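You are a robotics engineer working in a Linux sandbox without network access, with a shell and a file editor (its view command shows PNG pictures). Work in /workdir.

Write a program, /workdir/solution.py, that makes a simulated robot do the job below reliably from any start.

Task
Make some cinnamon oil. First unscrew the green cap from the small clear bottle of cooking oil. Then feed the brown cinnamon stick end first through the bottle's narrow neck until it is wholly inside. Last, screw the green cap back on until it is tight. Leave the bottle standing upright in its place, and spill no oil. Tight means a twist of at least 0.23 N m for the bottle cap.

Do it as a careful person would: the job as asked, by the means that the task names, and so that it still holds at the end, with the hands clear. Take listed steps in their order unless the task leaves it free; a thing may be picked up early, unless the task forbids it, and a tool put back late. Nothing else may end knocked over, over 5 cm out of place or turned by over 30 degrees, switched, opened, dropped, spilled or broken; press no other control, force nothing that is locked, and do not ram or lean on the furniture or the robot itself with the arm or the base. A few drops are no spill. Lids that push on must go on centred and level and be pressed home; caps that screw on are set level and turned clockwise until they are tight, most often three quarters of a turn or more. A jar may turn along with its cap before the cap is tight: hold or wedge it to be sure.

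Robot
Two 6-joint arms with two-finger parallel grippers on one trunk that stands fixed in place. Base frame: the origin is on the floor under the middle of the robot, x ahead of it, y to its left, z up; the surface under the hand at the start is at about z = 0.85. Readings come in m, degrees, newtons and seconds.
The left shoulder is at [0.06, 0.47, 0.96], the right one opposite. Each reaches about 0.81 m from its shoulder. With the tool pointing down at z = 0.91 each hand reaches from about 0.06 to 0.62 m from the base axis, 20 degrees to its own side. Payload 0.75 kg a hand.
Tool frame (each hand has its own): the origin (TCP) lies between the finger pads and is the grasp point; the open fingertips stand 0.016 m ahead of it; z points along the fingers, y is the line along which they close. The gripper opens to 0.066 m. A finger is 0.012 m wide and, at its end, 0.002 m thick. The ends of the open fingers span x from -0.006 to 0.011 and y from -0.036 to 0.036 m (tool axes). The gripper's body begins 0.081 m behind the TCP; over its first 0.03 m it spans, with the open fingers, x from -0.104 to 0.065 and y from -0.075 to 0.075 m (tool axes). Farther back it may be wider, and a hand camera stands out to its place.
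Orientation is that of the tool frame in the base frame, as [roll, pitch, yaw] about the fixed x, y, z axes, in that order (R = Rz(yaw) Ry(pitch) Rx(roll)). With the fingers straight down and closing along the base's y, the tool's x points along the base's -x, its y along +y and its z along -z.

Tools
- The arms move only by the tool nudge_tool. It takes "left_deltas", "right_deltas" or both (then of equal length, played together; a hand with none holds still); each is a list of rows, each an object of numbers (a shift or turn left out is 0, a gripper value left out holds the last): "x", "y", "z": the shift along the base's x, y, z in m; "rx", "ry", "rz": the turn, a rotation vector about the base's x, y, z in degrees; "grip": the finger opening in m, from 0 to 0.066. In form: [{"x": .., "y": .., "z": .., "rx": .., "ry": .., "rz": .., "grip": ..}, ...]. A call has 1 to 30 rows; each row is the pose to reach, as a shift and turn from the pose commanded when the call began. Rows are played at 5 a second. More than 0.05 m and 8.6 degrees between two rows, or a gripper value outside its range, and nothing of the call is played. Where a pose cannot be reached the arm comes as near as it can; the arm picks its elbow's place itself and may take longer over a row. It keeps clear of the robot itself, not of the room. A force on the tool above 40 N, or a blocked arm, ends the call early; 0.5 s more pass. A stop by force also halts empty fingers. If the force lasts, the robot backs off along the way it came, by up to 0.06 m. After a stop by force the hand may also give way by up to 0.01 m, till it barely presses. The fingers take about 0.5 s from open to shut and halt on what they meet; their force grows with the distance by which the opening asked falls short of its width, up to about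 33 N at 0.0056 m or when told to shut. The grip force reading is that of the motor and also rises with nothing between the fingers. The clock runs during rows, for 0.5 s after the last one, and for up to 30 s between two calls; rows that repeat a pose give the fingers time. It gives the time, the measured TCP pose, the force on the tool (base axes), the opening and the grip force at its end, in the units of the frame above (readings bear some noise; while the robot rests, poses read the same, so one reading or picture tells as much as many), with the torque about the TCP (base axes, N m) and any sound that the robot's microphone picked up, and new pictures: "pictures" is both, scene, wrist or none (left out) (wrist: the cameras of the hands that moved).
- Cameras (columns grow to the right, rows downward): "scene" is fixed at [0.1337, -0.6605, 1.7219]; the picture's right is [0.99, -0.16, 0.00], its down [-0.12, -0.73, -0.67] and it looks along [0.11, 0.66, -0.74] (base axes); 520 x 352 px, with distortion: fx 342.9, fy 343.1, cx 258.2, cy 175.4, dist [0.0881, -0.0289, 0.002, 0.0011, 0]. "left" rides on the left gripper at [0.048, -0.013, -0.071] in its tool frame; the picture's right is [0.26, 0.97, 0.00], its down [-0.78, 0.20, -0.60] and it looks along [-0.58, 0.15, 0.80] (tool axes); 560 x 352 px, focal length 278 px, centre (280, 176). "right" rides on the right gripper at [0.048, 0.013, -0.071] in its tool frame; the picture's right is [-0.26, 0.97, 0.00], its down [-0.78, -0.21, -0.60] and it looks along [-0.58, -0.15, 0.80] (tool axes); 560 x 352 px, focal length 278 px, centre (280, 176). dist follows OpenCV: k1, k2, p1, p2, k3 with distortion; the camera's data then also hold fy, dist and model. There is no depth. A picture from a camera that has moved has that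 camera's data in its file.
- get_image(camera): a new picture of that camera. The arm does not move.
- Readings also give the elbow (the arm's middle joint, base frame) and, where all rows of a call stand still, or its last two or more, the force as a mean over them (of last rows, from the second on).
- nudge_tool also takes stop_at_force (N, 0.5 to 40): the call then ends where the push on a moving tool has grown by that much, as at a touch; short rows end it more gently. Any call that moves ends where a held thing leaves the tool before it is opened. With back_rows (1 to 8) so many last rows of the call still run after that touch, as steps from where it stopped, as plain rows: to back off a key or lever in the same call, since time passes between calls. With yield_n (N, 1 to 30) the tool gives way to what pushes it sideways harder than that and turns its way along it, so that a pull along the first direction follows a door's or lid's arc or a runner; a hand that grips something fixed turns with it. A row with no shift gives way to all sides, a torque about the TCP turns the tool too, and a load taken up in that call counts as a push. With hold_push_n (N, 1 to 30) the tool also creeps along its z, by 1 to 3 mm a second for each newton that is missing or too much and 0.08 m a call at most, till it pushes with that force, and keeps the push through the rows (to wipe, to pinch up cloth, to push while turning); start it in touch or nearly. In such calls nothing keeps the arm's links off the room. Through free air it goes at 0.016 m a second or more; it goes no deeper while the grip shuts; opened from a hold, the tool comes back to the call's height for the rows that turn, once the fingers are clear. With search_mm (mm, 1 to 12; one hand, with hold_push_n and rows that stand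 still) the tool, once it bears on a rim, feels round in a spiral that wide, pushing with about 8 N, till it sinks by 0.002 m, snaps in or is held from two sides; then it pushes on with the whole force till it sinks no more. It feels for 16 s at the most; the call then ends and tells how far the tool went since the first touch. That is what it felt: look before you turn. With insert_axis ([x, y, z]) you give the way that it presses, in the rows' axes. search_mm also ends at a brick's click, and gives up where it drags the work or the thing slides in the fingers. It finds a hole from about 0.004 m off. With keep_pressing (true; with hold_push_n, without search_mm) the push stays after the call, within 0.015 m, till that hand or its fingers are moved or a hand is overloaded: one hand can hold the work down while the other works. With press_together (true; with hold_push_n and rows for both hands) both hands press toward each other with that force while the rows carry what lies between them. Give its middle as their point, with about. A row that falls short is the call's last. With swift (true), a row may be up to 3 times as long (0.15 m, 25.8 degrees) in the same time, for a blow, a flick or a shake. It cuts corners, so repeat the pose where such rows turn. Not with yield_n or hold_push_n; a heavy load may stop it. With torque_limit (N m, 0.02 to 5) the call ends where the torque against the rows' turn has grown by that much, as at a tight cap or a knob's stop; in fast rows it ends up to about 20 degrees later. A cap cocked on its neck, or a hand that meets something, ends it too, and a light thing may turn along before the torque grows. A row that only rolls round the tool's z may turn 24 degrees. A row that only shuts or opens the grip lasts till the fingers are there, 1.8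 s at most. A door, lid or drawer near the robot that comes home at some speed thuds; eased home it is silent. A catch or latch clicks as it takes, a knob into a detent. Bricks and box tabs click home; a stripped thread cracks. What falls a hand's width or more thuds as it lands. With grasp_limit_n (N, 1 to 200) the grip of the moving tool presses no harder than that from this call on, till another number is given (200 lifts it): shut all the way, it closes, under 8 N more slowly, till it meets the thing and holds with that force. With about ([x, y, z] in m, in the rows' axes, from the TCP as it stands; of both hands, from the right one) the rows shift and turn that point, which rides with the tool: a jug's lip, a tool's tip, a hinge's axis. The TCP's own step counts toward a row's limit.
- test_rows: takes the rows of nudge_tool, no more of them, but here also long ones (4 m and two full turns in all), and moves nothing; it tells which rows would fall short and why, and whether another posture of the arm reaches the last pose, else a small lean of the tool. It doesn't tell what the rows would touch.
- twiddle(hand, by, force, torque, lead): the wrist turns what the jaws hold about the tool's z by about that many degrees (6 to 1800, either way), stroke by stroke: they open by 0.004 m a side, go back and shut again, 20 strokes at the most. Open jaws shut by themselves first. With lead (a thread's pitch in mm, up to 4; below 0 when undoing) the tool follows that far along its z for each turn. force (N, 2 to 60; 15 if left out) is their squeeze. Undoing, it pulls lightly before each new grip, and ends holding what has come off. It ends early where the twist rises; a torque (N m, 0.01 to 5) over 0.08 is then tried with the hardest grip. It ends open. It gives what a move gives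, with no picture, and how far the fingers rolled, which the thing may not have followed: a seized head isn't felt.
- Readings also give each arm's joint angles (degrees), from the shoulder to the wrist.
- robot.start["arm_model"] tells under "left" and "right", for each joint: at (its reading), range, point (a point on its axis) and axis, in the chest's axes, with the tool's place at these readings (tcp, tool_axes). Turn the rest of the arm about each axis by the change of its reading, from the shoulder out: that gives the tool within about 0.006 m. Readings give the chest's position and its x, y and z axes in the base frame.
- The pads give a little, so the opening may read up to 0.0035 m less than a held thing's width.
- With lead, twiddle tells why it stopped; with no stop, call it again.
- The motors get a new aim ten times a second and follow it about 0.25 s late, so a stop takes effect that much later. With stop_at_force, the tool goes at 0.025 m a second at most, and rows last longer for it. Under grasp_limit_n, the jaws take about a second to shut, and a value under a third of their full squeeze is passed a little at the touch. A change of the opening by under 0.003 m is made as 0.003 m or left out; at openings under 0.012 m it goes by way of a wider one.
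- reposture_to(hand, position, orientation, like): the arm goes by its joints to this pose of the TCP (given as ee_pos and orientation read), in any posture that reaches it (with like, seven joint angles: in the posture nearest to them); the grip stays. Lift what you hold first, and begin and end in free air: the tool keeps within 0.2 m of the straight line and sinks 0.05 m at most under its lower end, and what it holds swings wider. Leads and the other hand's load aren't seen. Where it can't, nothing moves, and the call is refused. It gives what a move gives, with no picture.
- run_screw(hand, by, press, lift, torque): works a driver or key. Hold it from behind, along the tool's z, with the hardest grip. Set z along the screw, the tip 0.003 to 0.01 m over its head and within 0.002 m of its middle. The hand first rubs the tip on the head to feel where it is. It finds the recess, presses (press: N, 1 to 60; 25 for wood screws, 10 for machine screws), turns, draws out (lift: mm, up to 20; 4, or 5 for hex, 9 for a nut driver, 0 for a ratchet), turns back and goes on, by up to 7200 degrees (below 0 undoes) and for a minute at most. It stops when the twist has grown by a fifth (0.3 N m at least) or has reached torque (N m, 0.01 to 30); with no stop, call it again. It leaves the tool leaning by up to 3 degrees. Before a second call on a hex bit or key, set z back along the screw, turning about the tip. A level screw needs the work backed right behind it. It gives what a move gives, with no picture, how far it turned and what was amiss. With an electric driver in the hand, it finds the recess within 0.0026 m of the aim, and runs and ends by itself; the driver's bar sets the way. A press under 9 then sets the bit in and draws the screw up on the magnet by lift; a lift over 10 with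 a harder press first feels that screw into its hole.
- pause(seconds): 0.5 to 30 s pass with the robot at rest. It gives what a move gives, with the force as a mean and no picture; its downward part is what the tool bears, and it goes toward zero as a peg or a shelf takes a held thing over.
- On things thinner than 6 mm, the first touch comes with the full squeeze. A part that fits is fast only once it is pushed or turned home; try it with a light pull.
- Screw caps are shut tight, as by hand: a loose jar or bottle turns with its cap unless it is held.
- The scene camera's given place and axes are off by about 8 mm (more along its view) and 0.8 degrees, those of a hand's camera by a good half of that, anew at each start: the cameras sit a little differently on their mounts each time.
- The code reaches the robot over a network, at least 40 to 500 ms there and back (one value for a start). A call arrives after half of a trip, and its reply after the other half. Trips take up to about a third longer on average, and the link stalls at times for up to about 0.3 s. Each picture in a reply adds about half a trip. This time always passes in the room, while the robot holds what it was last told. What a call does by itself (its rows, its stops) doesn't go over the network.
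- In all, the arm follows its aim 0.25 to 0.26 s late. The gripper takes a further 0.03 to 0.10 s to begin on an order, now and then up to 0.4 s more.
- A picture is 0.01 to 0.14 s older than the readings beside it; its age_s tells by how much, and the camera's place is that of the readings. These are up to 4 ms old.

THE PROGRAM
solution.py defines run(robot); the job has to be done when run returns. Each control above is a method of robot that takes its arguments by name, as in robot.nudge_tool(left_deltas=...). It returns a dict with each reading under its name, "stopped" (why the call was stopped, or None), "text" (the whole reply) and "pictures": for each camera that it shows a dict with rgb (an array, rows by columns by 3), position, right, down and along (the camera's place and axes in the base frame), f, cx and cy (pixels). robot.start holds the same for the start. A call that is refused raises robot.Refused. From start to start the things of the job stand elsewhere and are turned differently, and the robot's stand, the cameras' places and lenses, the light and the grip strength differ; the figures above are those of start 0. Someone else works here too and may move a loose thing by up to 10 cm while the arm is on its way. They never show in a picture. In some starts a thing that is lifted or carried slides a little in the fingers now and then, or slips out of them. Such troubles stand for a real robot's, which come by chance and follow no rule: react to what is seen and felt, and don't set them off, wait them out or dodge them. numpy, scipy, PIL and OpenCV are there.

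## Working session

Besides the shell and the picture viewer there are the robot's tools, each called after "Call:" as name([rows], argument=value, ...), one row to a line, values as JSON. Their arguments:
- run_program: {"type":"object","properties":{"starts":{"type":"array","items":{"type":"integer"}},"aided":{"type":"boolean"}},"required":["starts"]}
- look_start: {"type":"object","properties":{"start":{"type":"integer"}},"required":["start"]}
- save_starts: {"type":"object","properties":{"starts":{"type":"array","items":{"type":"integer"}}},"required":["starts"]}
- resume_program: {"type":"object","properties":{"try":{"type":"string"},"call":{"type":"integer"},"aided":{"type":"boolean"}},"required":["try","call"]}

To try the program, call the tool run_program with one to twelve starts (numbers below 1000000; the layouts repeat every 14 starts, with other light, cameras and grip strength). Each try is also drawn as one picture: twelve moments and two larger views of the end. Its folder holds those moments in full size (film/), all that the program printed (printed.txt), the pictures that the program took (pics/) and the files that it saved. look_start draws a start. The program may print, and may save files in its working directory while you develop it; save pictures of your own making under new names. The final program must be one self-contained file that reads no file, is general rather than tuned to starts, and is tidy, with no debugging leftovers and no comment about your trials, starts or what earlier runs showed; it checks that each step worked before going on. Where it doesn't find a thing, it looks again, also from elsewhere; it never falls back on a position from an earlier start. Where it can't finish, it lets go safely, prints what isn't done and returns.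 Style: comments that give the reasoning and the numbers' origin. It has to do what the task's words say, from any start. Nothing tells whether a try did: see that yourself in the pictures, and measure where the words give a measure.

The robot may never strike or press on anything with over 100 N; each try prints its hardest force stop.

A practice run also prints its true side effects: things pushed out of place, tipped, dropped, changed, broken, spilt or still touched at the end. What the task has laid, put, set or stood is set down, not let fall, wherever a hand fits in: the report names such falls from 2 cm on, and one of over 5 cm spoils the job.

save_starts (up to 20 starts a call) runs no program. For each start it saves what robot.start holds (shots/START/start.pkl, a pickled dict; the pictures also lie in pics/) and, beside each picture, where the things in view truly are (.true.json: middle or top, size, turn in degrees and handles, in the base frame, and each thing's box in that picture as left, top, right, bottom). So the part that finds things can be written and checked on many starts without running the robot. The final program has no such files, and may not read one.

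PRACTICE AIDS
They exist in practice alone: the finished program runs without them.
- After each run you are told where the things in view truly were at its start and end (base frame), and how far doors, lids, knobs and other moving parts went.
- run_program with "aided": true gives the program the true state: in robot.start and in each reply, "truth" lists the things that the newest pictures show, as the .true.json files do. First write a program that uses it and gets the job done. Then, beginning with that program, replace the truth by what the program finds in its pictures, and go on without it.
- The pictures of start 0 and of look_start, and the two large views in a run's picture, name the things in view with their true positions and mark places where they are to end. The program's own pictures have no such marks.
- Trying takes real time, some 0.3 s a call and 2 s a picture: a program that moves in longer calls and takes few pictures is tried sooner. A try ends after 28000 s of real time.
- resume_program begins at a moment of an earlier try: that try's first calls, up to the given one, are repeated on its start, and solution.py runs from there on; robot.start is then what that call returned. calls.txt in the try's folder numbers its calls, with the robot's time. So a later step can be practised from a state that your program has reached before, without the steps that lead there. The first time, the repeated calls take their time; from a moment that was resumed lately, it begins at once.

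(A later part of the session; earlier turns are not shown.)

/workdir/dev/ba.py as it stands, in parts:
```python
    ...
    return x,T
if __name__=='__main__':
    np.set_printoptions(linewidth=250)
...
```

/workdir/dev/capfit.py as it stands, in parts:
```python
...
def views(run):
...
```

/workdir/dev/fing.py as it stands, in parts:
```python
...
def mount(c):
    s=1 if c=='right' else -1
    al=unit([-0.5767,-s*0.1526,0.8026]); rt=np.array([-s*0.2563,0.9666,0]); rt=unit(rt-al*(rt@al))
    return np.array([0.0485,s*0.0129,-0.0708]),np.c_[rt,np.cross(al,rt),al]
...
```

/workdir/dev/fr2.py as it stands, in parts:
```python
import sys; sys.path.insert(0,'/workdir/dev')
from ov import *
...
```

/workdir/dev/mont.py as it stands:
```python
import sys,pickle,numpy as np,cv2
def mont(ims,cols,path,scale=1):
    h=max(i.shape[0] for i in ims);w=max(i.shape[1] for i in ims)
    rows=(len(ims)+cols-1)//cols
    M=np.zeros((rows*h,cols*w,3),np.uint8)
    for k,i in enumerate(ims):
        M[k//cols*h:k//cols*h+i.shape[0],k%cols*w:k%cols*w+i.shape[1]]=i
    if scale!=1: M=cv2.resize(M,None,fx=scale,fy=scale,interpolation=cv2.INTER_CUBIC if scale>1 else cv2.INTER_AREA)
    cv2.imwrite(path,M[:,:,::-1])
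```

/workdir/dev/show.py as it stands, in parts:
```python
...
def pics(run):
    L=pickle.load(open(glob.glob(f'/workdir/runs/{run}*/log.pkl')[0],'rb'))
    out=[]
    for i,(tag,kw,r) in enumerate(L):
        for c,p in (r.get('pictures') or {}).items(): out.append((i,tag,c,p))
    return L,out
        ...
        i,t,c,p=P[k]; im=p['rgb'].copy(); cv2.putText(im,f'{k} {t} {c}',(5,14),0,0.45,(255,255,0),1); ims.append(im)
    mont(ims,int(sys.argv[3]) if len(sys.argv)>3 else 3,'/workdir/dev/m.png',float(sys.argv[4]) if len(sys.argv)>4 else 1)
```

```bash
cd /workdir; cat > dev/p1_base.py <<'E'
import warnings

import cv2
import numpy as np
from scipy.ndimage import map_coordinates
from scipy.optimize import least_squares
from scipy.spatial.transform import Rotation

# Sizes of the things (m), measured in calibrated close views.
COUNTER = 0.850                 # height of the work top
BOTTLE_R = 0.027
CAP_R, CAP_H = 0.0157, 0.016
CAP_Z = COUNTER + 0.173         # middle of the shut cap on the standing bottle
MOUTH_Z = COUNTER + 0.178
STICK_L, STICK_W, STICK_H = 0.085, 0.014, 0.011
OPEN = 0.066
UP = np.array([0.0, 0.0, 1.0])


class Trouble(Exception):
    """A step did not work and could not be put right."""


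# ---------------------------------------------------------------- geometry

def unit(v):
    v = np.asarray(v, float)
    return v / np.linalg.norm(v, axis=-1, keepdims=True)


def turn(vector):
    """Rotation matrix of a rotation vector in degrees."""
    return Rotation.from_rotvec(np.asarray(vector, float), degrees=True).as_matrix()


def turn_of(R):
    """Rotation vector, in degrees, of a rotation matrix."""
    return Rotation.from_matrix(R).as_rotvec(degrees=True)


def angle(a, b):
    return float(np.degrees(np.arccos(np.clip(unit(a) @ unit(b), -1, 1))))


def swing(a, b):
    """The smallest rotation that takes direction a to direction b."""
    axis = np.cross(unit(a), unit(b))
    return turn(axis / max(np.linalg.norm(axis), 1e-9) * angle(a, b))


def flat(heading):
    return np.array([np.cos(np.radians(heading)), np.sin(np.radians(heading)), 0.0])


def heading_of(v):
    return float(np.degrees(np.arctan2(v[1], v[0])))


def at_height(p, z):
    return np.array([p[0], p[1], z])


def tool(heading, pitch, roll=0.0):
    """Tool axes: fingers along `heading`, `pitch` degrees below level. At roll 0
    they close level and the camera hangs below (or behind) them."""
    z = flat(heading) * np.cos(np.radians(pitch)) - UP * np.sin(np.radians(pitch))
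    y = flat(heading + 90)
    return np.column_stack([np.cross(y, z), y, z]) @ turn([0, 0, roll])


def across(axis):
    """Two unit vectors square to `axis` and to each other."""
    a = unit(np.cross(axis, np.eye(3)[np.argmin(np.abs(axis))]))
    return a, np.cross(axis, a)

E
cat > dev/p2_vision.py <<'E'

# ---------------------------------------------------------------- pictures

class View:
    """A picture together with the best known pose of its camera."""

    def __init__(self, picture, origin=None, axes=None):
        self.rgb = np.asarray(picture["rgb"])
        self.origin = np.array(picture["position"], float) if origin is None else origin
        self.axes = (np.column_stack([picture[k] for k in ("right", "down", "along")])
                     if axes is None else axes)
        self.focal = np.array([picture["f"], picture.get("fy", picture["f"])], float)
        # Pixel centres lie at whole array indices, half a pixel short of the given centre.
        self.centre = np.array([picture["cx"], picture["cy"]], float) - 0.5
        self.dist = np.array(picture.get("dist", np.zeros(5)), float)

    def local(self, points):
        return (np.asarray(points) - self.origin) @ self.axes

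    def project(self, points):
        c = self.local(points)
        xy = c[..., :2] / np.maximum(c[..., 2:], 1e-3)
        if self.dist.any():
            k1, k2, p1, p2, k3 = self.dist
            x, y = xy[..., 0], xy[..., 1]
            r2 = x * x + y * y
            radial = 1 + r2 * (k1 + r2 * (k2 + r2 * k3))
            xy = np.stack([x * radial + 2 * p1 * x * y + p2 * (r2 + 2 * x * x),
                           y * radial + p1 * (r2 + 2 * y * y) + 2 * p2 * x * y], -1)
        return self.centre + self.focal * xy

    def ray(self, pixels):
        xy = (np.asarray(pixels, float) - self.centre) / self.focal
        if self.dist.any():
            xy = cv2.undistortPoints(xy.reshape(-1, 1, 2), np.eye(3), self.dist).reshape(xy.shape)
        return unit(np.concatenate([xy, np.ones_like(xy[..., :1])], -1) @ self.axes.T)

    def on_level(self, pixels, z):
        """Where the pixels' rays meet the level plane at height z."""
        d = self.ray(pixels)
        return self.origin + d * (z - self.origin[2]) / np.minimum(d[..., 2:], -1e-3)

    def inside(self, pixels, margin=2):
        size = np.array(self.rgb.shape[1::-1])
        return np.all((pixels >= margin) & (pixels <= size - 1 - margin), axis=-1)

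    def pixels_per_m(self, point):
        return self.focal[0] / max(self.local(point)[2], 1e-3)

    def smooth(self, sigma=0.7):
        return cv2.GaussianBlur(self.rgb.astype(np.float32), (0, 0), sigma)


def sample(image, pixels):
    return map_coordinates(image, [pixels[..., 1], pixels[..., 0]], order=1, mode="nearest")


def find_edges(image, pixels, normals, reach):
    """Along each normal, the place within `reach` pixels where `image` rises most
    steeply, to a fraction of a pixel, and by how much it rises there."""
    steps = np.arange(-reach, reach + 0.01, 0.25)
    line = pixels[:, None] + normals[:, None] * steps[None, :, None]
    rise = sample(image, line + 0.75 * normals[:, None]) - sample(image, line - 0.75 * normals[:, None])
    peak = rise.max(1)
    near = np.abs(steps - steps[rise.argmax(1)][:, None]) < 2
    weight = np.maximum(rise - 0.5 * peak[:, None], 0) * near
    offset = (weight * steps).sum(1) / np.maximum(weight.sum(1), 1e-9)
    return pixels + normals * offset[:, None], peak


def normals_of(view, points, tangents):
    """The points' pixels, and the normals there of the curves along `tangents`."""
    pixels = view.project(points)
    along = unit(view.project(points + 1e-4 * tangents) - pixels)
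    return pixels, np.column_stack([along[:, 1], -along[:, 0]])


def blobs(mask, least):
    """Pixel coordinates of each connected patch of at least `least` pixels."""
    count, labels, stats, _ = cv2.connectedComponentsWithStats(mask.astype(np.uint8))
    return [np.argwhere(labels == i)[:, ::-1].astype(float)
            for i in range(1, count) if stats[i, cv2.CC_STAT_AREA] >= least]


# ---- the fingers: they tell how a hand's camera really sits on its mount

def finger_outline(opening):
    """Points on the three straight edges by which each finger stands out against the
    counter (tool frame), their tangents, and the finger's side. The figures are a fit
    to 80 pictures with differently mounted cameras, to 0.1 pixel."""
    points, tangents, sides = [], [], []
    for side in (-1, 1):
        y = side * (opening / 2 - 0.00013)
        for start, way, lengths in (
                ([-0.0007, y, 0.016], [1, 0, 0], np.linspace(0.0012, 0.0088, 8)),
                ([-0.0007, y, 0.016], [0.323, -side * 0.081, 1], -np.linspace(0.002, 0.035, 16)),
                ([0.0093, y + side * 0.00175, 0.016], [0.2, side * 0.436, -1], np.linspace(0.002, 0.028, 16))):
            points.append(np.array(start) + np.outer(lengths, way))
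            tangents += [unit(way)] * len(lengths)
            sides += [side] * len(lengths)
    return np.vstack(points), np.array(tangents), np.array(sides)[:, None]


def fit_mount(pictures, origin, axes):
    """The camera's true place and axes in the tool frame, from pictures of the empty
    fingers [(picture, opening)], and the share of edge points that agree with it."""
    def view_at(picture, error):
        return View(picture, origin + error[:3], turn(error[3:]) @ axes)

    greys = [View(picture).smooth().mean(2) + 10 for picture, _ in pictures]
    # The mount is up to 15 mm off: try every shift, scoring dark inside and light outside.
    steps = np.arange(-0.018, 0.0181, 0.0012)
    shifts = np.stack(np.meshgrid(steps, steps, steps), -1).reshape(-1, 3)
    score = 0
    for (picture, opening), grey in zip(pictures, greys):
        points, tangents, sides = (a[::2] for a in finger_outline(opening))
        view = view_at(picture, np.zeros(6))
        out = 3 * sides * normals_of(view, points, tangents)[1]
        pixels, shade = view.project(points - shifts[:, None]), np.log(grey)
        score = score + np.clip(sample(shade, pixels + out) - sample(shade, pixels - out), -0.4, 0.4).mean(1)
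    error = np.r_[shifts[np.argmax(score)], 0, 0, 0]
    for reach in (6, 4, 2, 2):
        seen = []
        for (picture, opening), grey in zip(pictures, greys):
            points, tangents, sides = finger_outline(opening)
            pixels, normals = normals_of(view_at(picture, error), points, tangents)
            edges, rise = find_edges(grey, pixels, normals * sides, reach)
            seen.append((picture, points[rise > 8], edges[rise > 8], normals[rise > 8]))

        def misfit(e):
            gaps = [((view_at(picture, e).project(points) - edges) * normals).sum(1) / 0.4
                    for picture, points, edges, normals in seen]
            return np.concatenate(gaps + [e[:3] / 0.006, e[3:] / 0.2])
        fit = least_squares(misfit, error, x_scale="jac", loss="cauchy", f_scale=1.5)
        error = fit.x
    agree = np.sum(np.abs(fit.fun[:-6]) < 2.5) / (len(points) * len(pictures))
    return origin + error[:3], turn(error[3:]) @ axes, agree


# ---- the green cap

def greenness(rgb):
    """Rises from 0 on greys in proportion to the green in a pixel, glare or not."""
    return rgb[..., 1] - 0.5 * (rgb[..., 0] + rgb[..., 2])


def green_mask(view, level=0.13):
    rgb = view.smooth(0.8)
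    return (rgb[..., 1] - np.maximum(rgb[..., 0], rgb[..., 2])) / (rgb[..., 1] + 20) > level


def cap_outline(eye, centre, axis):
    """Points on the cap's outline as seen from `eye`, their tangents and their weights.
    The lower rim counts little: the green tamper ring under it blurs that edge."""
    a, b = across(axis)
    phi = np.linspace(0, 2 * np.pi, 72, endpoint=False)[:, None]
    out, round_ = a * np.cos(phi) + b * np.sin(phi), b * np.cos(phi) - a * np.sin(phi)
    parts = []
    for end, weight in ((1, 1.0), (-1, 0.2)):
        rim = centre + CAP_R * out + end * CAP_H / 2 * axis
        edge = (((eye - rim) * out).sum(1) > 0) != ((eye - rim[0]) @ axis * end > 0)
        parts.append((rim[edge], round_[edge], np.full(edge.sum(), weight)))
    x, y = (eye - centre) @ a, (eye - centre) @ b
    if np.hypot(x, y) > CAP_R:
        for side in (-1, 1):
            phi = np.arctan2(y, x) + side * np.arccos(CAP_R / np.hypot(x, y))
            wall = centre + CAP_R * (a * np.cos(phi) + b * np.sin(phi))
            parts.append((wall + np.outer(np.linspace(-0.4, 0.4, 8) * CAP_H, axis),
                          np.tile(axis, (8, 1)), np.ones(8)))
    return [np.concatenate(p) for p in zip(*parts)]


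def fit_cap(view, centre, axis=UP, reaches=(5, 3, 2)):
    """Moves the cap's outline onto the picture's green edges. Gives the cap's middle and
    the share of the outline that lies on such an edge."""
    image = -greenness(view.smooth())
    for reach in reaches:
        points, tangents, weights = cap_outline(view.origin, centre, axis)
        pixels, normals = normals_of(view, points, tangents)
        normals *= np.sign(((pixels - view.project(centre)) * normals).sum(1))[:, None]
        edges, rise = find_edges(image, pixels, normals, reach)
        used = weights * (rise > 3) * view.inside(pixels, reach + 1)
        fit = least_squares(lambda d: np.r_[((view.project(points + d) - edges) * normals).sum(1) * used, d / 0.05],
                            np.zeros(3), x_scale=1e-3, loss="cauchy", f_scale=0.5)
        centre = centre + fit.x
    return centre, float(np.sum(used * (np.abs(fit.fun[:-3]) < 1.2 * used)) / weights.sum())


def caps_in(view):
    """Middles of all upright caps that a hand camera's picture shows whole."""
    found = []
    for blob in blobs(green_mask(view), 120):
        if not view.inside(blob).all():
            continue
        hull = cv2.moments(cv2.convexHull(blob.astype(np.float32)))
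        if hull["m00"] < 100:
            continue
        middle = np.array([hull["m10"], hull["m01"]]) / hull["m00"]
        # Its apparent size gives its distance.
        way, distance = view.ray(middle), 0.15
        for _ in range(3):
            outline = view.project(cap_outline(view.origin, view.origin + distance * way, UP)[0])
            distance *= np.sqrt(cv2.contourArea(cv2.convexHull(outline.astype(np.float32))) / hull["m00"])
        if 0.05 < distance < 0.6:
            centre, share = fit_cap(view, view.origin + distance * way, reaches=(6, 4, 3, 2))
            if share > 0.6:
                found.append(centre)
    return found


def on_counter(p):
    """Whether p is over the part of the counter that the hands can work on."""
    return 0.12 < p[0] < 0.70 and -0.50 < p[1] < 0.35


def caps_in_scene(view):
    """Places where the scene picture may show the shut bottle's cap, likeliest first."""
    green, found = greenness(view.smooth()), []
    for blob in blobs(green_mask(view, 0.11), 12):
        centre = view.on_level(blob.mean(0), CAP_Z)
        if on_counter(centre):
            outline = view.project(cap_outline(view.origin, centre, UP)[0])
            size = len(blob) / cv2.contourArea(cv2.convexHull(outline.astype(np.float32)))
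            if 0.3 < size < 2.2:
                # The cap's mirror image in the steel is far paler than the cap.
                found.append((np.mean(sample(green, blob)) * min(size, 1 / size) ** 0.5, centre))
    return [centre for _, centre in sorted(found, key=lambda f: -f[0])]

E
cat > dev/p3_arm.py <<'E'

# ---------------------------------------------------------------- the arms

JOINTS = [0, 1, 3, 4, 5, 6]     # the third of the seven readings belongs to no joint


class Link:
    """The robot, and its newest readings."""

    def __init__(self, robot):
        self.robot, self.reading = robot, robot.start

    def call(self, control, **arguments):
        try:
            reply = getattr(self.robot, control)(**arguments)
        except self.robot.Refused as refusal:
            raise Trouble(f"the robot refused {control}: {refusal}") from None
        if "left_ee_pos" in reply:
            self.reading = reply
        return reply

    def scene(self):
        return View(self.call("get_image", camera="scene")["pictures"]["scene"])


class Arm:
    """One arm. All poses are true ones, as far as the calibration knows them: the
    joints' zeros are off by up to 4 degrees, which is most of the readings' error."""

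    def __init__(self, link, hand):
        self.link, self.hand = link, hand
        start = link.robot.start
        model, chest = start["arm_model"][hand], np.array(start["chest position"])
        self.home = np.array(model["at"])[JOINTS]
        self.limits = np.array(model["range"])[JOINTS]
        self.pivots = np.array(model["point"])[JOINTS] + chest
        self.axes = unit(np.array(model["axis"])[JOINTS])
        self.tcp = np.array(model["tcp"]) + chest
        self.tool_axes = Rotation.from_matrix(np.array(model["tool_axes"]).T).as_matrix()
        self.shoulder = self.pivots[1]
        self.hand_sign = np.sign(self.axes[0, 2])       # the two arms mirror each other
        self.zero, self.shift = np.zeros(6), np.zeros(3)
        self.aim = self.joints()                        # the joint angles last commanded
        picture = View(start["pictures"][hand])
        p, R = self.read_pose()
        self.mount = R.T @ (picture.origin - p), Rotation.from_matrix(R.T @ picture.axes).as_matrix()

    # ---- kinematics

    def chain(self, q):
        """Tool place and axes, and each joint's pivot and axis, at joint angles q."""
        R, t, pivots, axes = np.eye(3), np.zeros(3), [], []
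        for pivot, axis, step in zip(self.pivots, self.axes, turn(self.axes * (q - self.home)[:, None])):
            pivots.append(R @ pivot + t)
            axes.append(R @ axis)
            t = t + R @ (pivot - step @ pivot)
            R = R @ step
        return R @ self.tcp + t, R @ self.tool_axes, np.array(pivots), np.array(axes)

    def _gap(self, q, p, R):
        """Pose error at q (a radian counts as the hand's length, 0.2 m) and its Jacobian per degree."""
        here, axes_here, pivots, axes = self.chain(q)
        gap = np.r_[p - here, 0.2 * np.radians(turn_of(R @ axes_here.T))]
        return gap, np.radians(np.vstack([np.cross(axes, here - pivots).T, 0.2 * axes.T]))

    def solve_near(self, p, R, q):
        """Joint readings, found from q on, at which the tool truly has this pose; or None."""
        for _ in range(40):
            gap, J = self._gap(q + self.zero, p - self.shift, R)
            if np.linalg.norm(gap) < 3e-5:
                return q
            step = np.linalg.solve(J.T @ J + 3e-9 * np.eye(6), J.T @ gap)
            q = np.clip(q + step * min(1, 25 / np.abs(step).max()), self.limits[:, 0] + 2, self.limits[:, 1] - 2)
        return None

    def solve(self, p, R):
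        """As solve_near, in the posture whose forearm is least rolled."""
        waist = self.heading(p) * self.hand_sign
        found = [self.solve_near(p, R, np.array([waist, 10, 90, roll, pitch, spin], float))
                 for roll, pitch, spin in ((0, 60, 0), (0, -50, 0), (0, 60, 140), (0, 60, -140),
                                           (0, -50, 140), (0, -50, -140))]
        return min((q for q in found if q is not None), key=lambda q: abs(q[3]) + 0.1 * abs(q[5]), default=None)

    def heading(self, p):
        return heading_of(p - self.shoulder)

    # ---- readings

    def read(self, name):
        return self.link.reading[f"{self.hand}_{name}"]

    def read_pose(self):
        return np.array(self.read("ee_pos")), Rotation.from_euler("xyz", self.read("orientation"), degrees=True).as_matrix()

    def joints(self):
        """The joint readings; the finer reading of the tool's pose undoes their rounding."""
        q = np.array(self.read("joint angles"))[JOINTS]
        gap, J = self._gap(q, *self.read_pose())
        return q + np.linalg.solve(J.T @ J + 1e-5 * np.eye(6), J.T @ gap)

    def pose(self, q=None):
        p, R = self.chain((self.joints() if q is None else q) + self.zero)[:2]
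        return p + self.shift, R

    def opening(self):
        return self.read("gripper_width")

    def view(self, picture, q):
        p, R = self.pose(q)
        return View(picture, p + R @ self.mount[0], R @ self.mount[1])

    def picture(self, grip=None):
        """A picture at rest (the still row lets the last move die away), and the joint readings."""
        row = {"x": 0.0} if grip is None else {"grip": grip}
        reply = self.link.call("nudge_tool", pictures="wrist", **{f"{self.hand}_deltas": [row] * (1 if grip is None else 3)})
        return reply["pictures"][self.hand], self.joints()

    def look(self):
        return self.view(*self.picture())

    # ---- moves

    def lead(self, q, way, now):
        """How far the command must be ahead of each joint to get it moving `way`: friction
        and sag hold it until then. The bounds are those met on 130 free moves; a joint
        that is to stay keeps the lead it has `now`."""
        p = self.chain(q)[0]
        reach = np.linalg.norm((p - self.shoulder)[:2])
        high = np.array([0.13, -0.15, 0.0, 0.2, 0.12, 0.18])
        low = np.array([-0.13, -0.4 - 2.8 * reach, -0.65, -0.2, -0.36, -0.18])
        return np.where(way > 0.06, np.maximum(now, high), np.where(way < -0.06, np.minimum(now, low), now))

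    def play(self, aims, grip=None, **options):
        """Commands these joint angles one after the other; tells why that was stopped, if it was."""
        for first in range(0, len(aims), 30):
            p0, R0 = self.chain(self.aim)[:2]
            rows = []
            for aim in aims[first:first + 30]:
                p, R = self.chain(aim)[:2]
                rows.append(dict(zip(("x", "y", "z", "rx", "ry", "rz"), map(float, np.r_[p - p0, turn_of(R @ R0.T)]))))
            if grip is not None:
                rows[0]["grip"] = grip
            reply = self.link.call("nudge_tool", **{f"{self.hand}_deltas": rows}, **options)
            if reply["stopped"]:
                self.aim = self.joints()        # a stop makes the measured pose the commanded one
                return reply["stopped"]
            self.aim = aim
        return None

    def line(self, p, R, step, spin):
        """Joint readings along the straight way to a pose, `step` m or `spin` degrees apart."""
        q = self.joints()
        p0, R0 = self.pose(q)
        rotation = turn_of(R @ R0.T)
        count = int(np.ceil(max(np.linalg.norm(p - p0) / step, np.linalg.norm(rotation) / spin, 1e-6)))
        path = [q]
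        for share in np.arange(1, count + 1) / count:
            q = self.solve_near(p0 + share * (p - p0), turn(share * rotation) @ R0, q)
            if q is None:
                raise Trouble(f"the {self.hand} hand cannot reach {np.round(p, 3)} on a straight way")
            path.append(q)
        return np.array(path)

    def glide(self, p, R, step=0.02, spin=6.0, **options):
        """Moves straight to a pose, once, with the lead that friction asks for."""
        path = self.line(p, R, step, spin)
        lead, aims = self.aim - path[0], []
        for before, q in zip(path, path[1:]):
            way = path[-1] - path[0] if len(path) < 6 else 3 * (q - before)
            lead = self.lead(q, way, lead)
            aims.append(q + lead)
        return self.play(aims + aims[-1:], **options)

    def off(self, p, R):
        here, axes = self.pose()
        return np.linalg.norm(p - here), np.linalg.norm(turn_of(R @ axes.T))

    def move(self, p, R, within=0.003, tries=5, **options):
        """Moves straight to a pose in free air and corrects until the readings are there."""
        for _ in range(tries):
            far, turned = self.off(p, R)
            if far < within and turned < max(0.5, 400 * within):
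                return
            stopped = self.glide(p, R, **options)
            if stopped:
                raise Trouble(f"the {self.hand} hand was stopped: {stopped}")
        if self.off(p, R)[0] > within + 0.006:
            raise Trouble(f"the {self.hand} hand did not get to {np.round(p, 3)}")

    def travel(self, q):
        """Goes by the joints to the readings q: straight rows stall where the wrist is stretched out."""
        aim = np.clip(q + self.lead(q, q - self.joints(), np.array([0, -1.0, -0.35, 0, -0.1, 0])), *self.limits.T)
        p, R = self.chain(aim)[:2]
        with warnings.catch_warnings():
            warnings.simplefilter("ignore")     # a level tool is in gimbal lock; any of its angle triples will do
            orientation = Rotation.from_matrix(R).as_euler("xyz", degrees=True)
        reply = self.link.call("reposture_to", hand=self.hand, position=p.tolist(), orientation=orientation.tolist(),
                               like=np.insert(aim, 2, 0.0).tolist())
        self.aim = aim
        if reply["stopped"] or self.off(*self.pose(q))[0] > 0.03:
            self.aim = self.joints()
            raise Trouble(f"the {self.hand} arm did not arrive: {reply['stopped']}")

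    def grip(self, opening, force=None):
        """Opens or shuts the fingers where the hand is, and gives their opening then."""
        limit = {} if force is None else {"grasp_limit_n": force}
        self.play([self.aim] * 4, grip=opening, **limit)
        return self.opening()

    # ---- calibration

    def calibrate(self, sightings, known=None):
        """Finds the joints' zeros from sightings [(joint readings, cap's middle in camera axes)]
        of one standing cap. Gives that cap's middle and the worst misfit, in standard errors.
        The spreads of the zeros are those of fits to 40 views an arm."""
        def misfit(x):
            gaps = []
            for q, seen in sightings:
                p, R = self.chain(q + x[:6])[:2]
                gap = (at_height(x[9:], CAP_Z) - p - x[6:9] - R @ self.mount[0]) @ R @ self.mount[1] - seen
                distance, way = np.linalg.norm(seen), unit(seen)
                # Sideways a picture is good to a pixel; the distance comes from the size, to 1.5 % at 0.2 m.
                gaps.append((gap - way * (gap @ way)) / (0.0004 + 0.002 * distance)
                            + way * (gap @ way) / (0.0005 + 0.07 * distance ** 2))
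            place = np.zeros(2) if known is None else (x[9:] - known[:2]) / 0.002
            sideways = 1e-4 if known is None else 0.008
            return np.concatenate(gaps + [x[:6] / [0.6, 0.8, 0.8, 3, 3, 3], x[6:9] / [sideways, sideways, 0.004], place])
        p, R = self.pose(sightings[-1][0])
        guess = np.r_[self.zero, self.shift, (p + R @ (self.mount[0] + self.mount[1] @ sightings[-1][1]))[:2]]
        fit = least_squares(misfit, guess, x_scale=np.r_[np.ones(6), np.full(5, 0.005)])
        self.zero, self.shift = fit.x[:6], fit.x[6:9]
        return at_height(fit.x[9:], CAP_Z), np.linalg.norm(fit.fun[:3 * len(sightings)].reshape(-1, 3), axis=1).max()

E
cat > dev/tail.py <<'E'

import pickle as _pk, builtins as _bi, traceback as _tb
_LOG=[]; _NOW=[0.]
class _Spy:
    def __init__(s,r): s._r=r; s.start=r.start; s.Refused=r.Refused; _LOG.append(('start',{},dict(r.start)))
    def __getattr__(s,n):
        f=getattr(s._r,n)
        def g(**kw):
            r=f(**kw); _LOG.append((n,kw,dict(r))); _NOW[0]=r.get('t',_NOW[0])
            if r.get('stopped'): dbg('STOPPED',n,r['stopped'][:150])
            return r
        return g
_OUT=open('dbg.txt','w')
def dbg(*a):
    np.set_printoptions(suppress=True,linewidth=200,precision=4)
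    _bi.print('[%d %.0fs]'%(len(_LOG)-1,_NOW[0]),*a,file=_OUT,flush=True)
def keep(tag,**kw): _LOG.append(('keep',dict(kw,tag=tag),{}))
_run=run
def run(robot):
    try: _run(_Spy(robot))
    except Exception: dbg(_tb.format_exc()); raise
    finally: _pk.dump(_LOG,open('log.pkl','wb'))
E
cat > dev/x1.py <<'E'
WORK=np.array([0.33,0.12,CAP_Z])
def mm(v): return np.round(np.asarray(v)*1e3,1)
def sight(arm,S,near):
    pic,q=arm.picture(); v=arm.view(pic,q); c=[c for c in caps_in(v) if np.linalg.norm(c-near)<0.12]
    if not c: dbg('no cap'); return near
    S.append((q,v.local(c[0]))); return c[0]
def run(robot):
    link=Link(robot); L,R=Arm(link,'left'),Arm(link,'right')
    for a in (L,R):
        ps=[(robot.start['pictures'][a.hand],a.opening())]; ps.append((a.picture(grip=.045)[0],a.opening())); a.grip(OPEN)
        o,ax,ag=fit_mount(ps,*a.mount); dbg(a.hand,mm(o-a.mount[0]),turn_of(ax@a.mount[1].T),ag); a.mount=o,ax
    cap=caps_in_scene(View(robot.start['pictures']['scene']))[0]; dbg('scene',cap)
    S=[]
    for dh,pitch,roll,dist,dz in [(0,55,0,.16,.02),(0,55,70,.08,0.02),(0,55,0,.14,0.02),(22,10,0,.13,-.04),(-22,10,0,.13,-.04),(0,5,0,.15,-.06),(0,5,0,.07,-.08)]:
        T=tool(R.heading(cap)+dh,pitch,roll); p=cap+UP*dz-dist*T[:,2]
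        R.travel(R.solve(p,T)); e=R.off(p,T); c=sight(R,S,cap); cap,w=R.calibrate(S); dbg('R',e,c,cap,'worst %.1f'%w,R.zero.round(1),mm(R.shift))
    T=tool(R.heading(cap),5); GZ=COUNTER+.085
    R.move(at_height(cap,GZ)-.06*T[:,2],T,.001); c=caps_in(R.look()); dbg('pre',c,R.off(at_height(cap,GZ)-.06*T[:,2],T)); cap=c[0]
    R.move(at_height(cap,GZ)+.002*T[:,2],T,.001,step=.01); R.look(); dbg(R.pose()[0]-cap)
    w=R.grip(0); dbg('grip',w,R.read('gripper_force'),R.pose()[0]-cap); R.look()
    p0,T0=R.pose(); rel=T0.T@(at_height(cap,GZ)-p0)
    R.move(p0+UP*.012,T0,.002); dbg('lifted',R.pose()[0]-p0,R.opening())
    T=tool(R.heading(WORK),5); p=at_height(WORK,GZ)-T@rel
    R.move(p+UP*.012,T,.002,step=.012); dbg('over',R.pose()[0]-p)
    for i in range(3): R.glide(p-UP*.003,T,step=.004); dbg('down',mm(R.pose()[0]-p),R.aim-R.joints(),R.read('force'))
    cap=R.pose()[0]+R.pose()[1]@rel; cap[2]=CAP_Z; known=cap.copy(); S=[]
    for dh,pitch,roll,dist,dz in [(0,55,0,.16,.02),(25,55,0,.08,.02),(-25,55,0,.08,.02),(0,90,0,.11,0),(0,90,80,.06,0),(0,90,-80,.06,0),(0,90,0,.05,0)]:
        T=tool(L.heading(cap)+dh,pitch,roll); p=cap+UP*dz-dist*T[:,2]
        L.travel(L.solve(p,T)); e=L.off(p,T); c=sight(L,S,cap); cap,w=L.calibrate(S,known); dbg('L',e,c,cap,'worst %.1f'%w,L.zero.round(1),mm(L.shift))
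    T=tool(L.heading(cap),90)
    L.move(cap+UP*.035,T,.001); cap=caps_in(L.look())[0]; dbg('cap',cap)
    L.move(cap+UP*.005,T,.001,step=.008); v=L.look(); p,A=L.pose(); c,sh=fit_cap(v,cap); dbg('in tool',mm(A.T@(c-p)),sh)
    _pk.dump(dict(L=(L.zero,L.shift,L.mount,L.aim),R=(R.zero,R.shift,R.mount,R.aim),cap=cap),open('state.pkl','wb'))
    r=link.call('twiddle',hand='left',by=-720,force=30,lead=-3); dbg(r['text']); L.aim=L.joints(); L.look(); dbg(L.pose()[0]-cap)
    link.scene()
    p,A=L.pose(); L.move(p+UP*.04,A); L.look(); R.look()
    T=tool(L.heading(cap),55); L.travel(L.solve(cap+UP*.01-.1*T[:,2],T)); L.look(); link.scene()
E
cat dev/p1_base.py dev/p2_vision.py dev/p3_arm.py dev/x1.py dev/tail.py > solution.py
```

```text
(no output)
```

Call:
run_program(starts=[0], aided=true)

```text
start 0: the program crashed; ended at 36 s after 22 calls; force stops 0; side effects: none; picture: runs/009_start0/film.png
truly, at the start (base frame, m): cooking oil bottle middle [0.305, 0.061, 0.939], turned -155.0 degrees; cinnamon stick middle [0.459, -0.028, 0.856], turned 14.0 degrees; saucepan lid middle [0.5, 0.717, 0.965], turned 90.0 degrees; teaspoon middle [0.54, -0.54, 0.857], turned 90.0 degrees; dahlia middle [0.66, 0.388, 0.952], turned -1.0 degrees; bottle cap middle [0.305, 0.061, 1.023], turned -155.0 degrees; bud vase middle [0.633, 0.4, 0.917], turned 0.0 degrees; saucepan middle [0.5, 0.8, 0.899], turned 90.0 degrees; bottle cap middle [0.569, 0.18, 0.961], turned 0.0 degrees
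truly, at the end (base frame, m): cooking oil bottle middle [0.305, 0.061, 0.939], turned -155.0 degrees; cinnamon stick middle [0.459, -0.028, 0.856], turned 14.0 degrees; bottle cap middle [0.305, 0.061, 1.023], turned -155.0 degrees; bottle cap middle [0.569, 0.18, 0.961], turned 0.0 degrees; chilli sauce bottle middle [0.569, 0.18, 0.908], turned 0.0 degrees; saucepan lid middle [0.5, 0.717, 0.965], turned 90.0 degrees; dahlia middle [0.66, 0.388, 0.952], turned -1.0 degrees; ceramic pot middle [0.703, -0.015, 0.902], turned 80.0 degrees; bud vase middle [0.633, 0.4, 0.917], turned 0.0 degrees; saucepan middle [0.5, 0.8, 0.899], turned 90.0 degrees
Traceback (most recent call last):
  File "solution.py", line 593, in run
    try: _run(_Spy(robot))
         ~~~~^^^^^^^^^^^^^
  File "solution.py", line 554, in run
    R.move(at_height(cap,GZ)-.06*T[:,2],T,.001); c=caps_in(R.look()); dbg('pre',c,R.off(at_height(cap,GZ)-.06*T[:,2],T)); cap=c[0]
                                                                                                                              ~^^^
IndexError: list index out of range
```

```bash
cd /workdir; d=$(ls -d runs/* | tail -1); echo $d; cat $d/dbg.txt | grep -v -e '^left_' -e '^right_' -e '^chest'| cut -c1-330
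```

```text
runs/009_start0
[2 3s] left [-1.2  2.   3.1] [ 0.5755 -0.1433  0.0736] 0.93125
[4 7s] right [-5.   1.3 -3.4] [-0.0236 -0.4344 -0.208 ] 0.98125
[4 7s] scene [0.3119 0.053  1.023 ]
[6 10s] R (np.float64(0.001319303966919185), np.float64(0.4095368973326162)) [0.2946 0.0746 1.0342] [0.2922 0.0676 1.023 ] worst 0.2 [ 0.   0.3  0.2 -0.1  1.4 -0.1] [ 0.   0.  -0.7]
[8 13s] R (np.float64(0.0016612774796985585), np.float64(0.3029370834521028)) [0.2922 0.0635 1.0217] [0.2955 0.0548 1.023 ] worst 0.3 [ 0.  -0.   0.1 -1.5  3.  -1. ] [-0.  -0.   0.1]
[10 16s] no cap
[10 16s] R (np.float64(0.003304178226755054), np.float64(0.4237210265360555)) [0.2955 0.0548 1.023 ] [0.2955 0.0548 1.023 ] worst 0.3 [-0.  -0.   0.1 -1.5  3.  -1. ] [-0.  -0.   0.1]
[12 21s] R (np.float64(0.0017088707415708634), np.float64(0.25004736657319854)) [0.3126 0.0644 1.0264] [0.3019 0.0566 1.023 ] worst 2.1 [ 0.   0.1  0.3 -2.5  1.9 -2.3] [-0.  0. -1.]
[14 25s] R (np.float64(0.004052240337257285), np.float64(0.5080748944861732)) [0.3145 0.0545 1.0232] [0.3053 0.0576 1.023 ] worst 2.5 [ 0.   0.5 -0.7 -2.8  2.5 -3.2] [-0.   0.  -1.1]
[16 29s] R (np.float64(0.0010781258993887346), np.float64(0.04274535619989796)) [0.3076 0.0628 1.0259] [0.305  0.0571 1.023 ] worst 2.5 [ 0.   0.4 -0.6 -2.8  2.6 -3.1] [-0.   0.  -0.4]
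[18 31s] R (np.float64(0.0022598418363391102), np.float64(0.16131752272841243)) [0.3076 0.0599 1.0259] [0.3053 0.0584 1.023 ] worst 2.4 [ 0.   0.7 -0.8 -2.8  2.5 -3.8] [ 0.  -0.  -0.8]
[22 36s] pre [] (np.float64(0.00036880087319353513), np.float64(0.2866491135146405))
[22 36s] Traceback (most recent call last):
  File "solution.py", line 593, in run
    try: _run(_Spy(robot))
         ~~~~^^^^^^^^^^^^^
  File "solution.py", line 554, in run
    R.move(at_height(cap,GZ)-.06*T[:,2],T,.001); c=caps_in(R.look()); dbg('pre',c,R.off(at_height(cap,GZ)-.06*T[:,2],T)); cap=c[0]
                                                                                                                              ~^^^
IndexError: list index out of range
```

```bash
cd /workdir; cat >> dev/tail.py <<'E'
_view=Arm.view
def _v(s,pic,q):
    v=_view(s,pic,q); p,R=s.pose(q); keep('view',hand=s.hand,origin=v.origin,axes=v.axes,q=q,p=p,R=R,pic=pic,zero=s.zero.copy(),opening=s.opening(),t=_NOW[0]); return v
Arm.view=_v
E
cat > dev/off.py <<'E'
import sys,glob,pickle,os; sys.path.insert(0,'/workdir/dev')
from mont import mont
for _f in sorted(glob.glob('/workdir/dev/p[0-9]_*.py')): exec(compile(open(_f).read(),_f,'exec'))
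np.set_printoptions(suppress=True,linewidth=200,precision=4)
def dbg(*a): print(*a)
def keep(*a,**k): pass
def rundir(run): return sorted(glob.glob(f'/workdir/runs/{run}*'))[-1] if not glob.glob(f'/workdir/runs/{run}') else f'/workdir/runs/{run}'
def load(run):
    L=pickle.load(open(rundir(run)+'/log.pkl','rb')); V={}
    for i,(n,kw,r) in enumerate(L):
        for c,p in (r.get('pictures') or {}).items():
            v=View(p); v.name=c; v.i=i; v.kw={}; V[i if n!='start' or c=='scene' else (-1 if c=='left' else -2)]=v
            if c!='scene':
                for n2,k2,_ in L[i+1:i+4]:
                    if n2=='keep' and k2['tag']=='view' and k2['pic'] is p: v.origin,v.axes,v.kw=k2['origin'],k2['axes'],k2
    return L,V
def dots(im,px,col=(255,0,0),s=1,r=.6):
    for u in np.atleast_2d(px):
        if np.all(np.abs(u)<1e4): cv2.circle(im,tuple(np.round(((u+.5)*s-.5)*16).astype(int)),int(16*r),col,-1,cv2.LINE_AA,4)
def lab(im,t): cv2.putText(im,str(t),(4,14),0,0.45,(255,255,0),1); return im
def crop(v,c,h,s,g=1,px=None):
    M=np.array([[s,0,(h-c[0])*s+(s-1)/2],[0,s,(h-c[1])*s+(s-1)/2]],float)
    im=cv2.warpAffine((255*(v.rgb/255.)**g).astype(np.uint8),M,(int(2*h*s),int(2*h*s)),flags=cv2.INTER_CUBIC)
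    if px is not None: dots(im,np.asarray(px)-c+h,s=s,r=.9)
    return lab(im,v.i)
if __name__=='__main__':
    L,V=load(sys.argv[1])
    if len(sys.argv)==2: print(' '.join(f'{i}{v.name[0]}' for i,v in V.items())); sys.exit()
    sel=eval(sys.argv[2]); ks=list(V)
    mont([lab(V[k].rgb.copy(),f'{k} {V[k].name}') for k in sel],int(sys.argv[3]) if len(sys.argv)>3 else 3,'/workdir/dev/m.png',float(sys.argv[4]) if len(sys.argv)>4 else 1)
E
python3 dev/off.py 009; python3 -c "
import sys; sys.path.insert(0,'dev')
from off import *
L,V=load('009'); ims=[]
for k in (10,12,22):
    ims.append(V[k].rgb.copy())
for k in (10,12,22):
    m=green_mask(V[k]); ims.append(np.dstack([m*255]*3).astype(np.uint8))
mont(ims,3,'dev/m.png')
"
```

```text
0s -2r -1l 1l 3r 6r 8r 10r 12r 14r 16r 18r 22r
```

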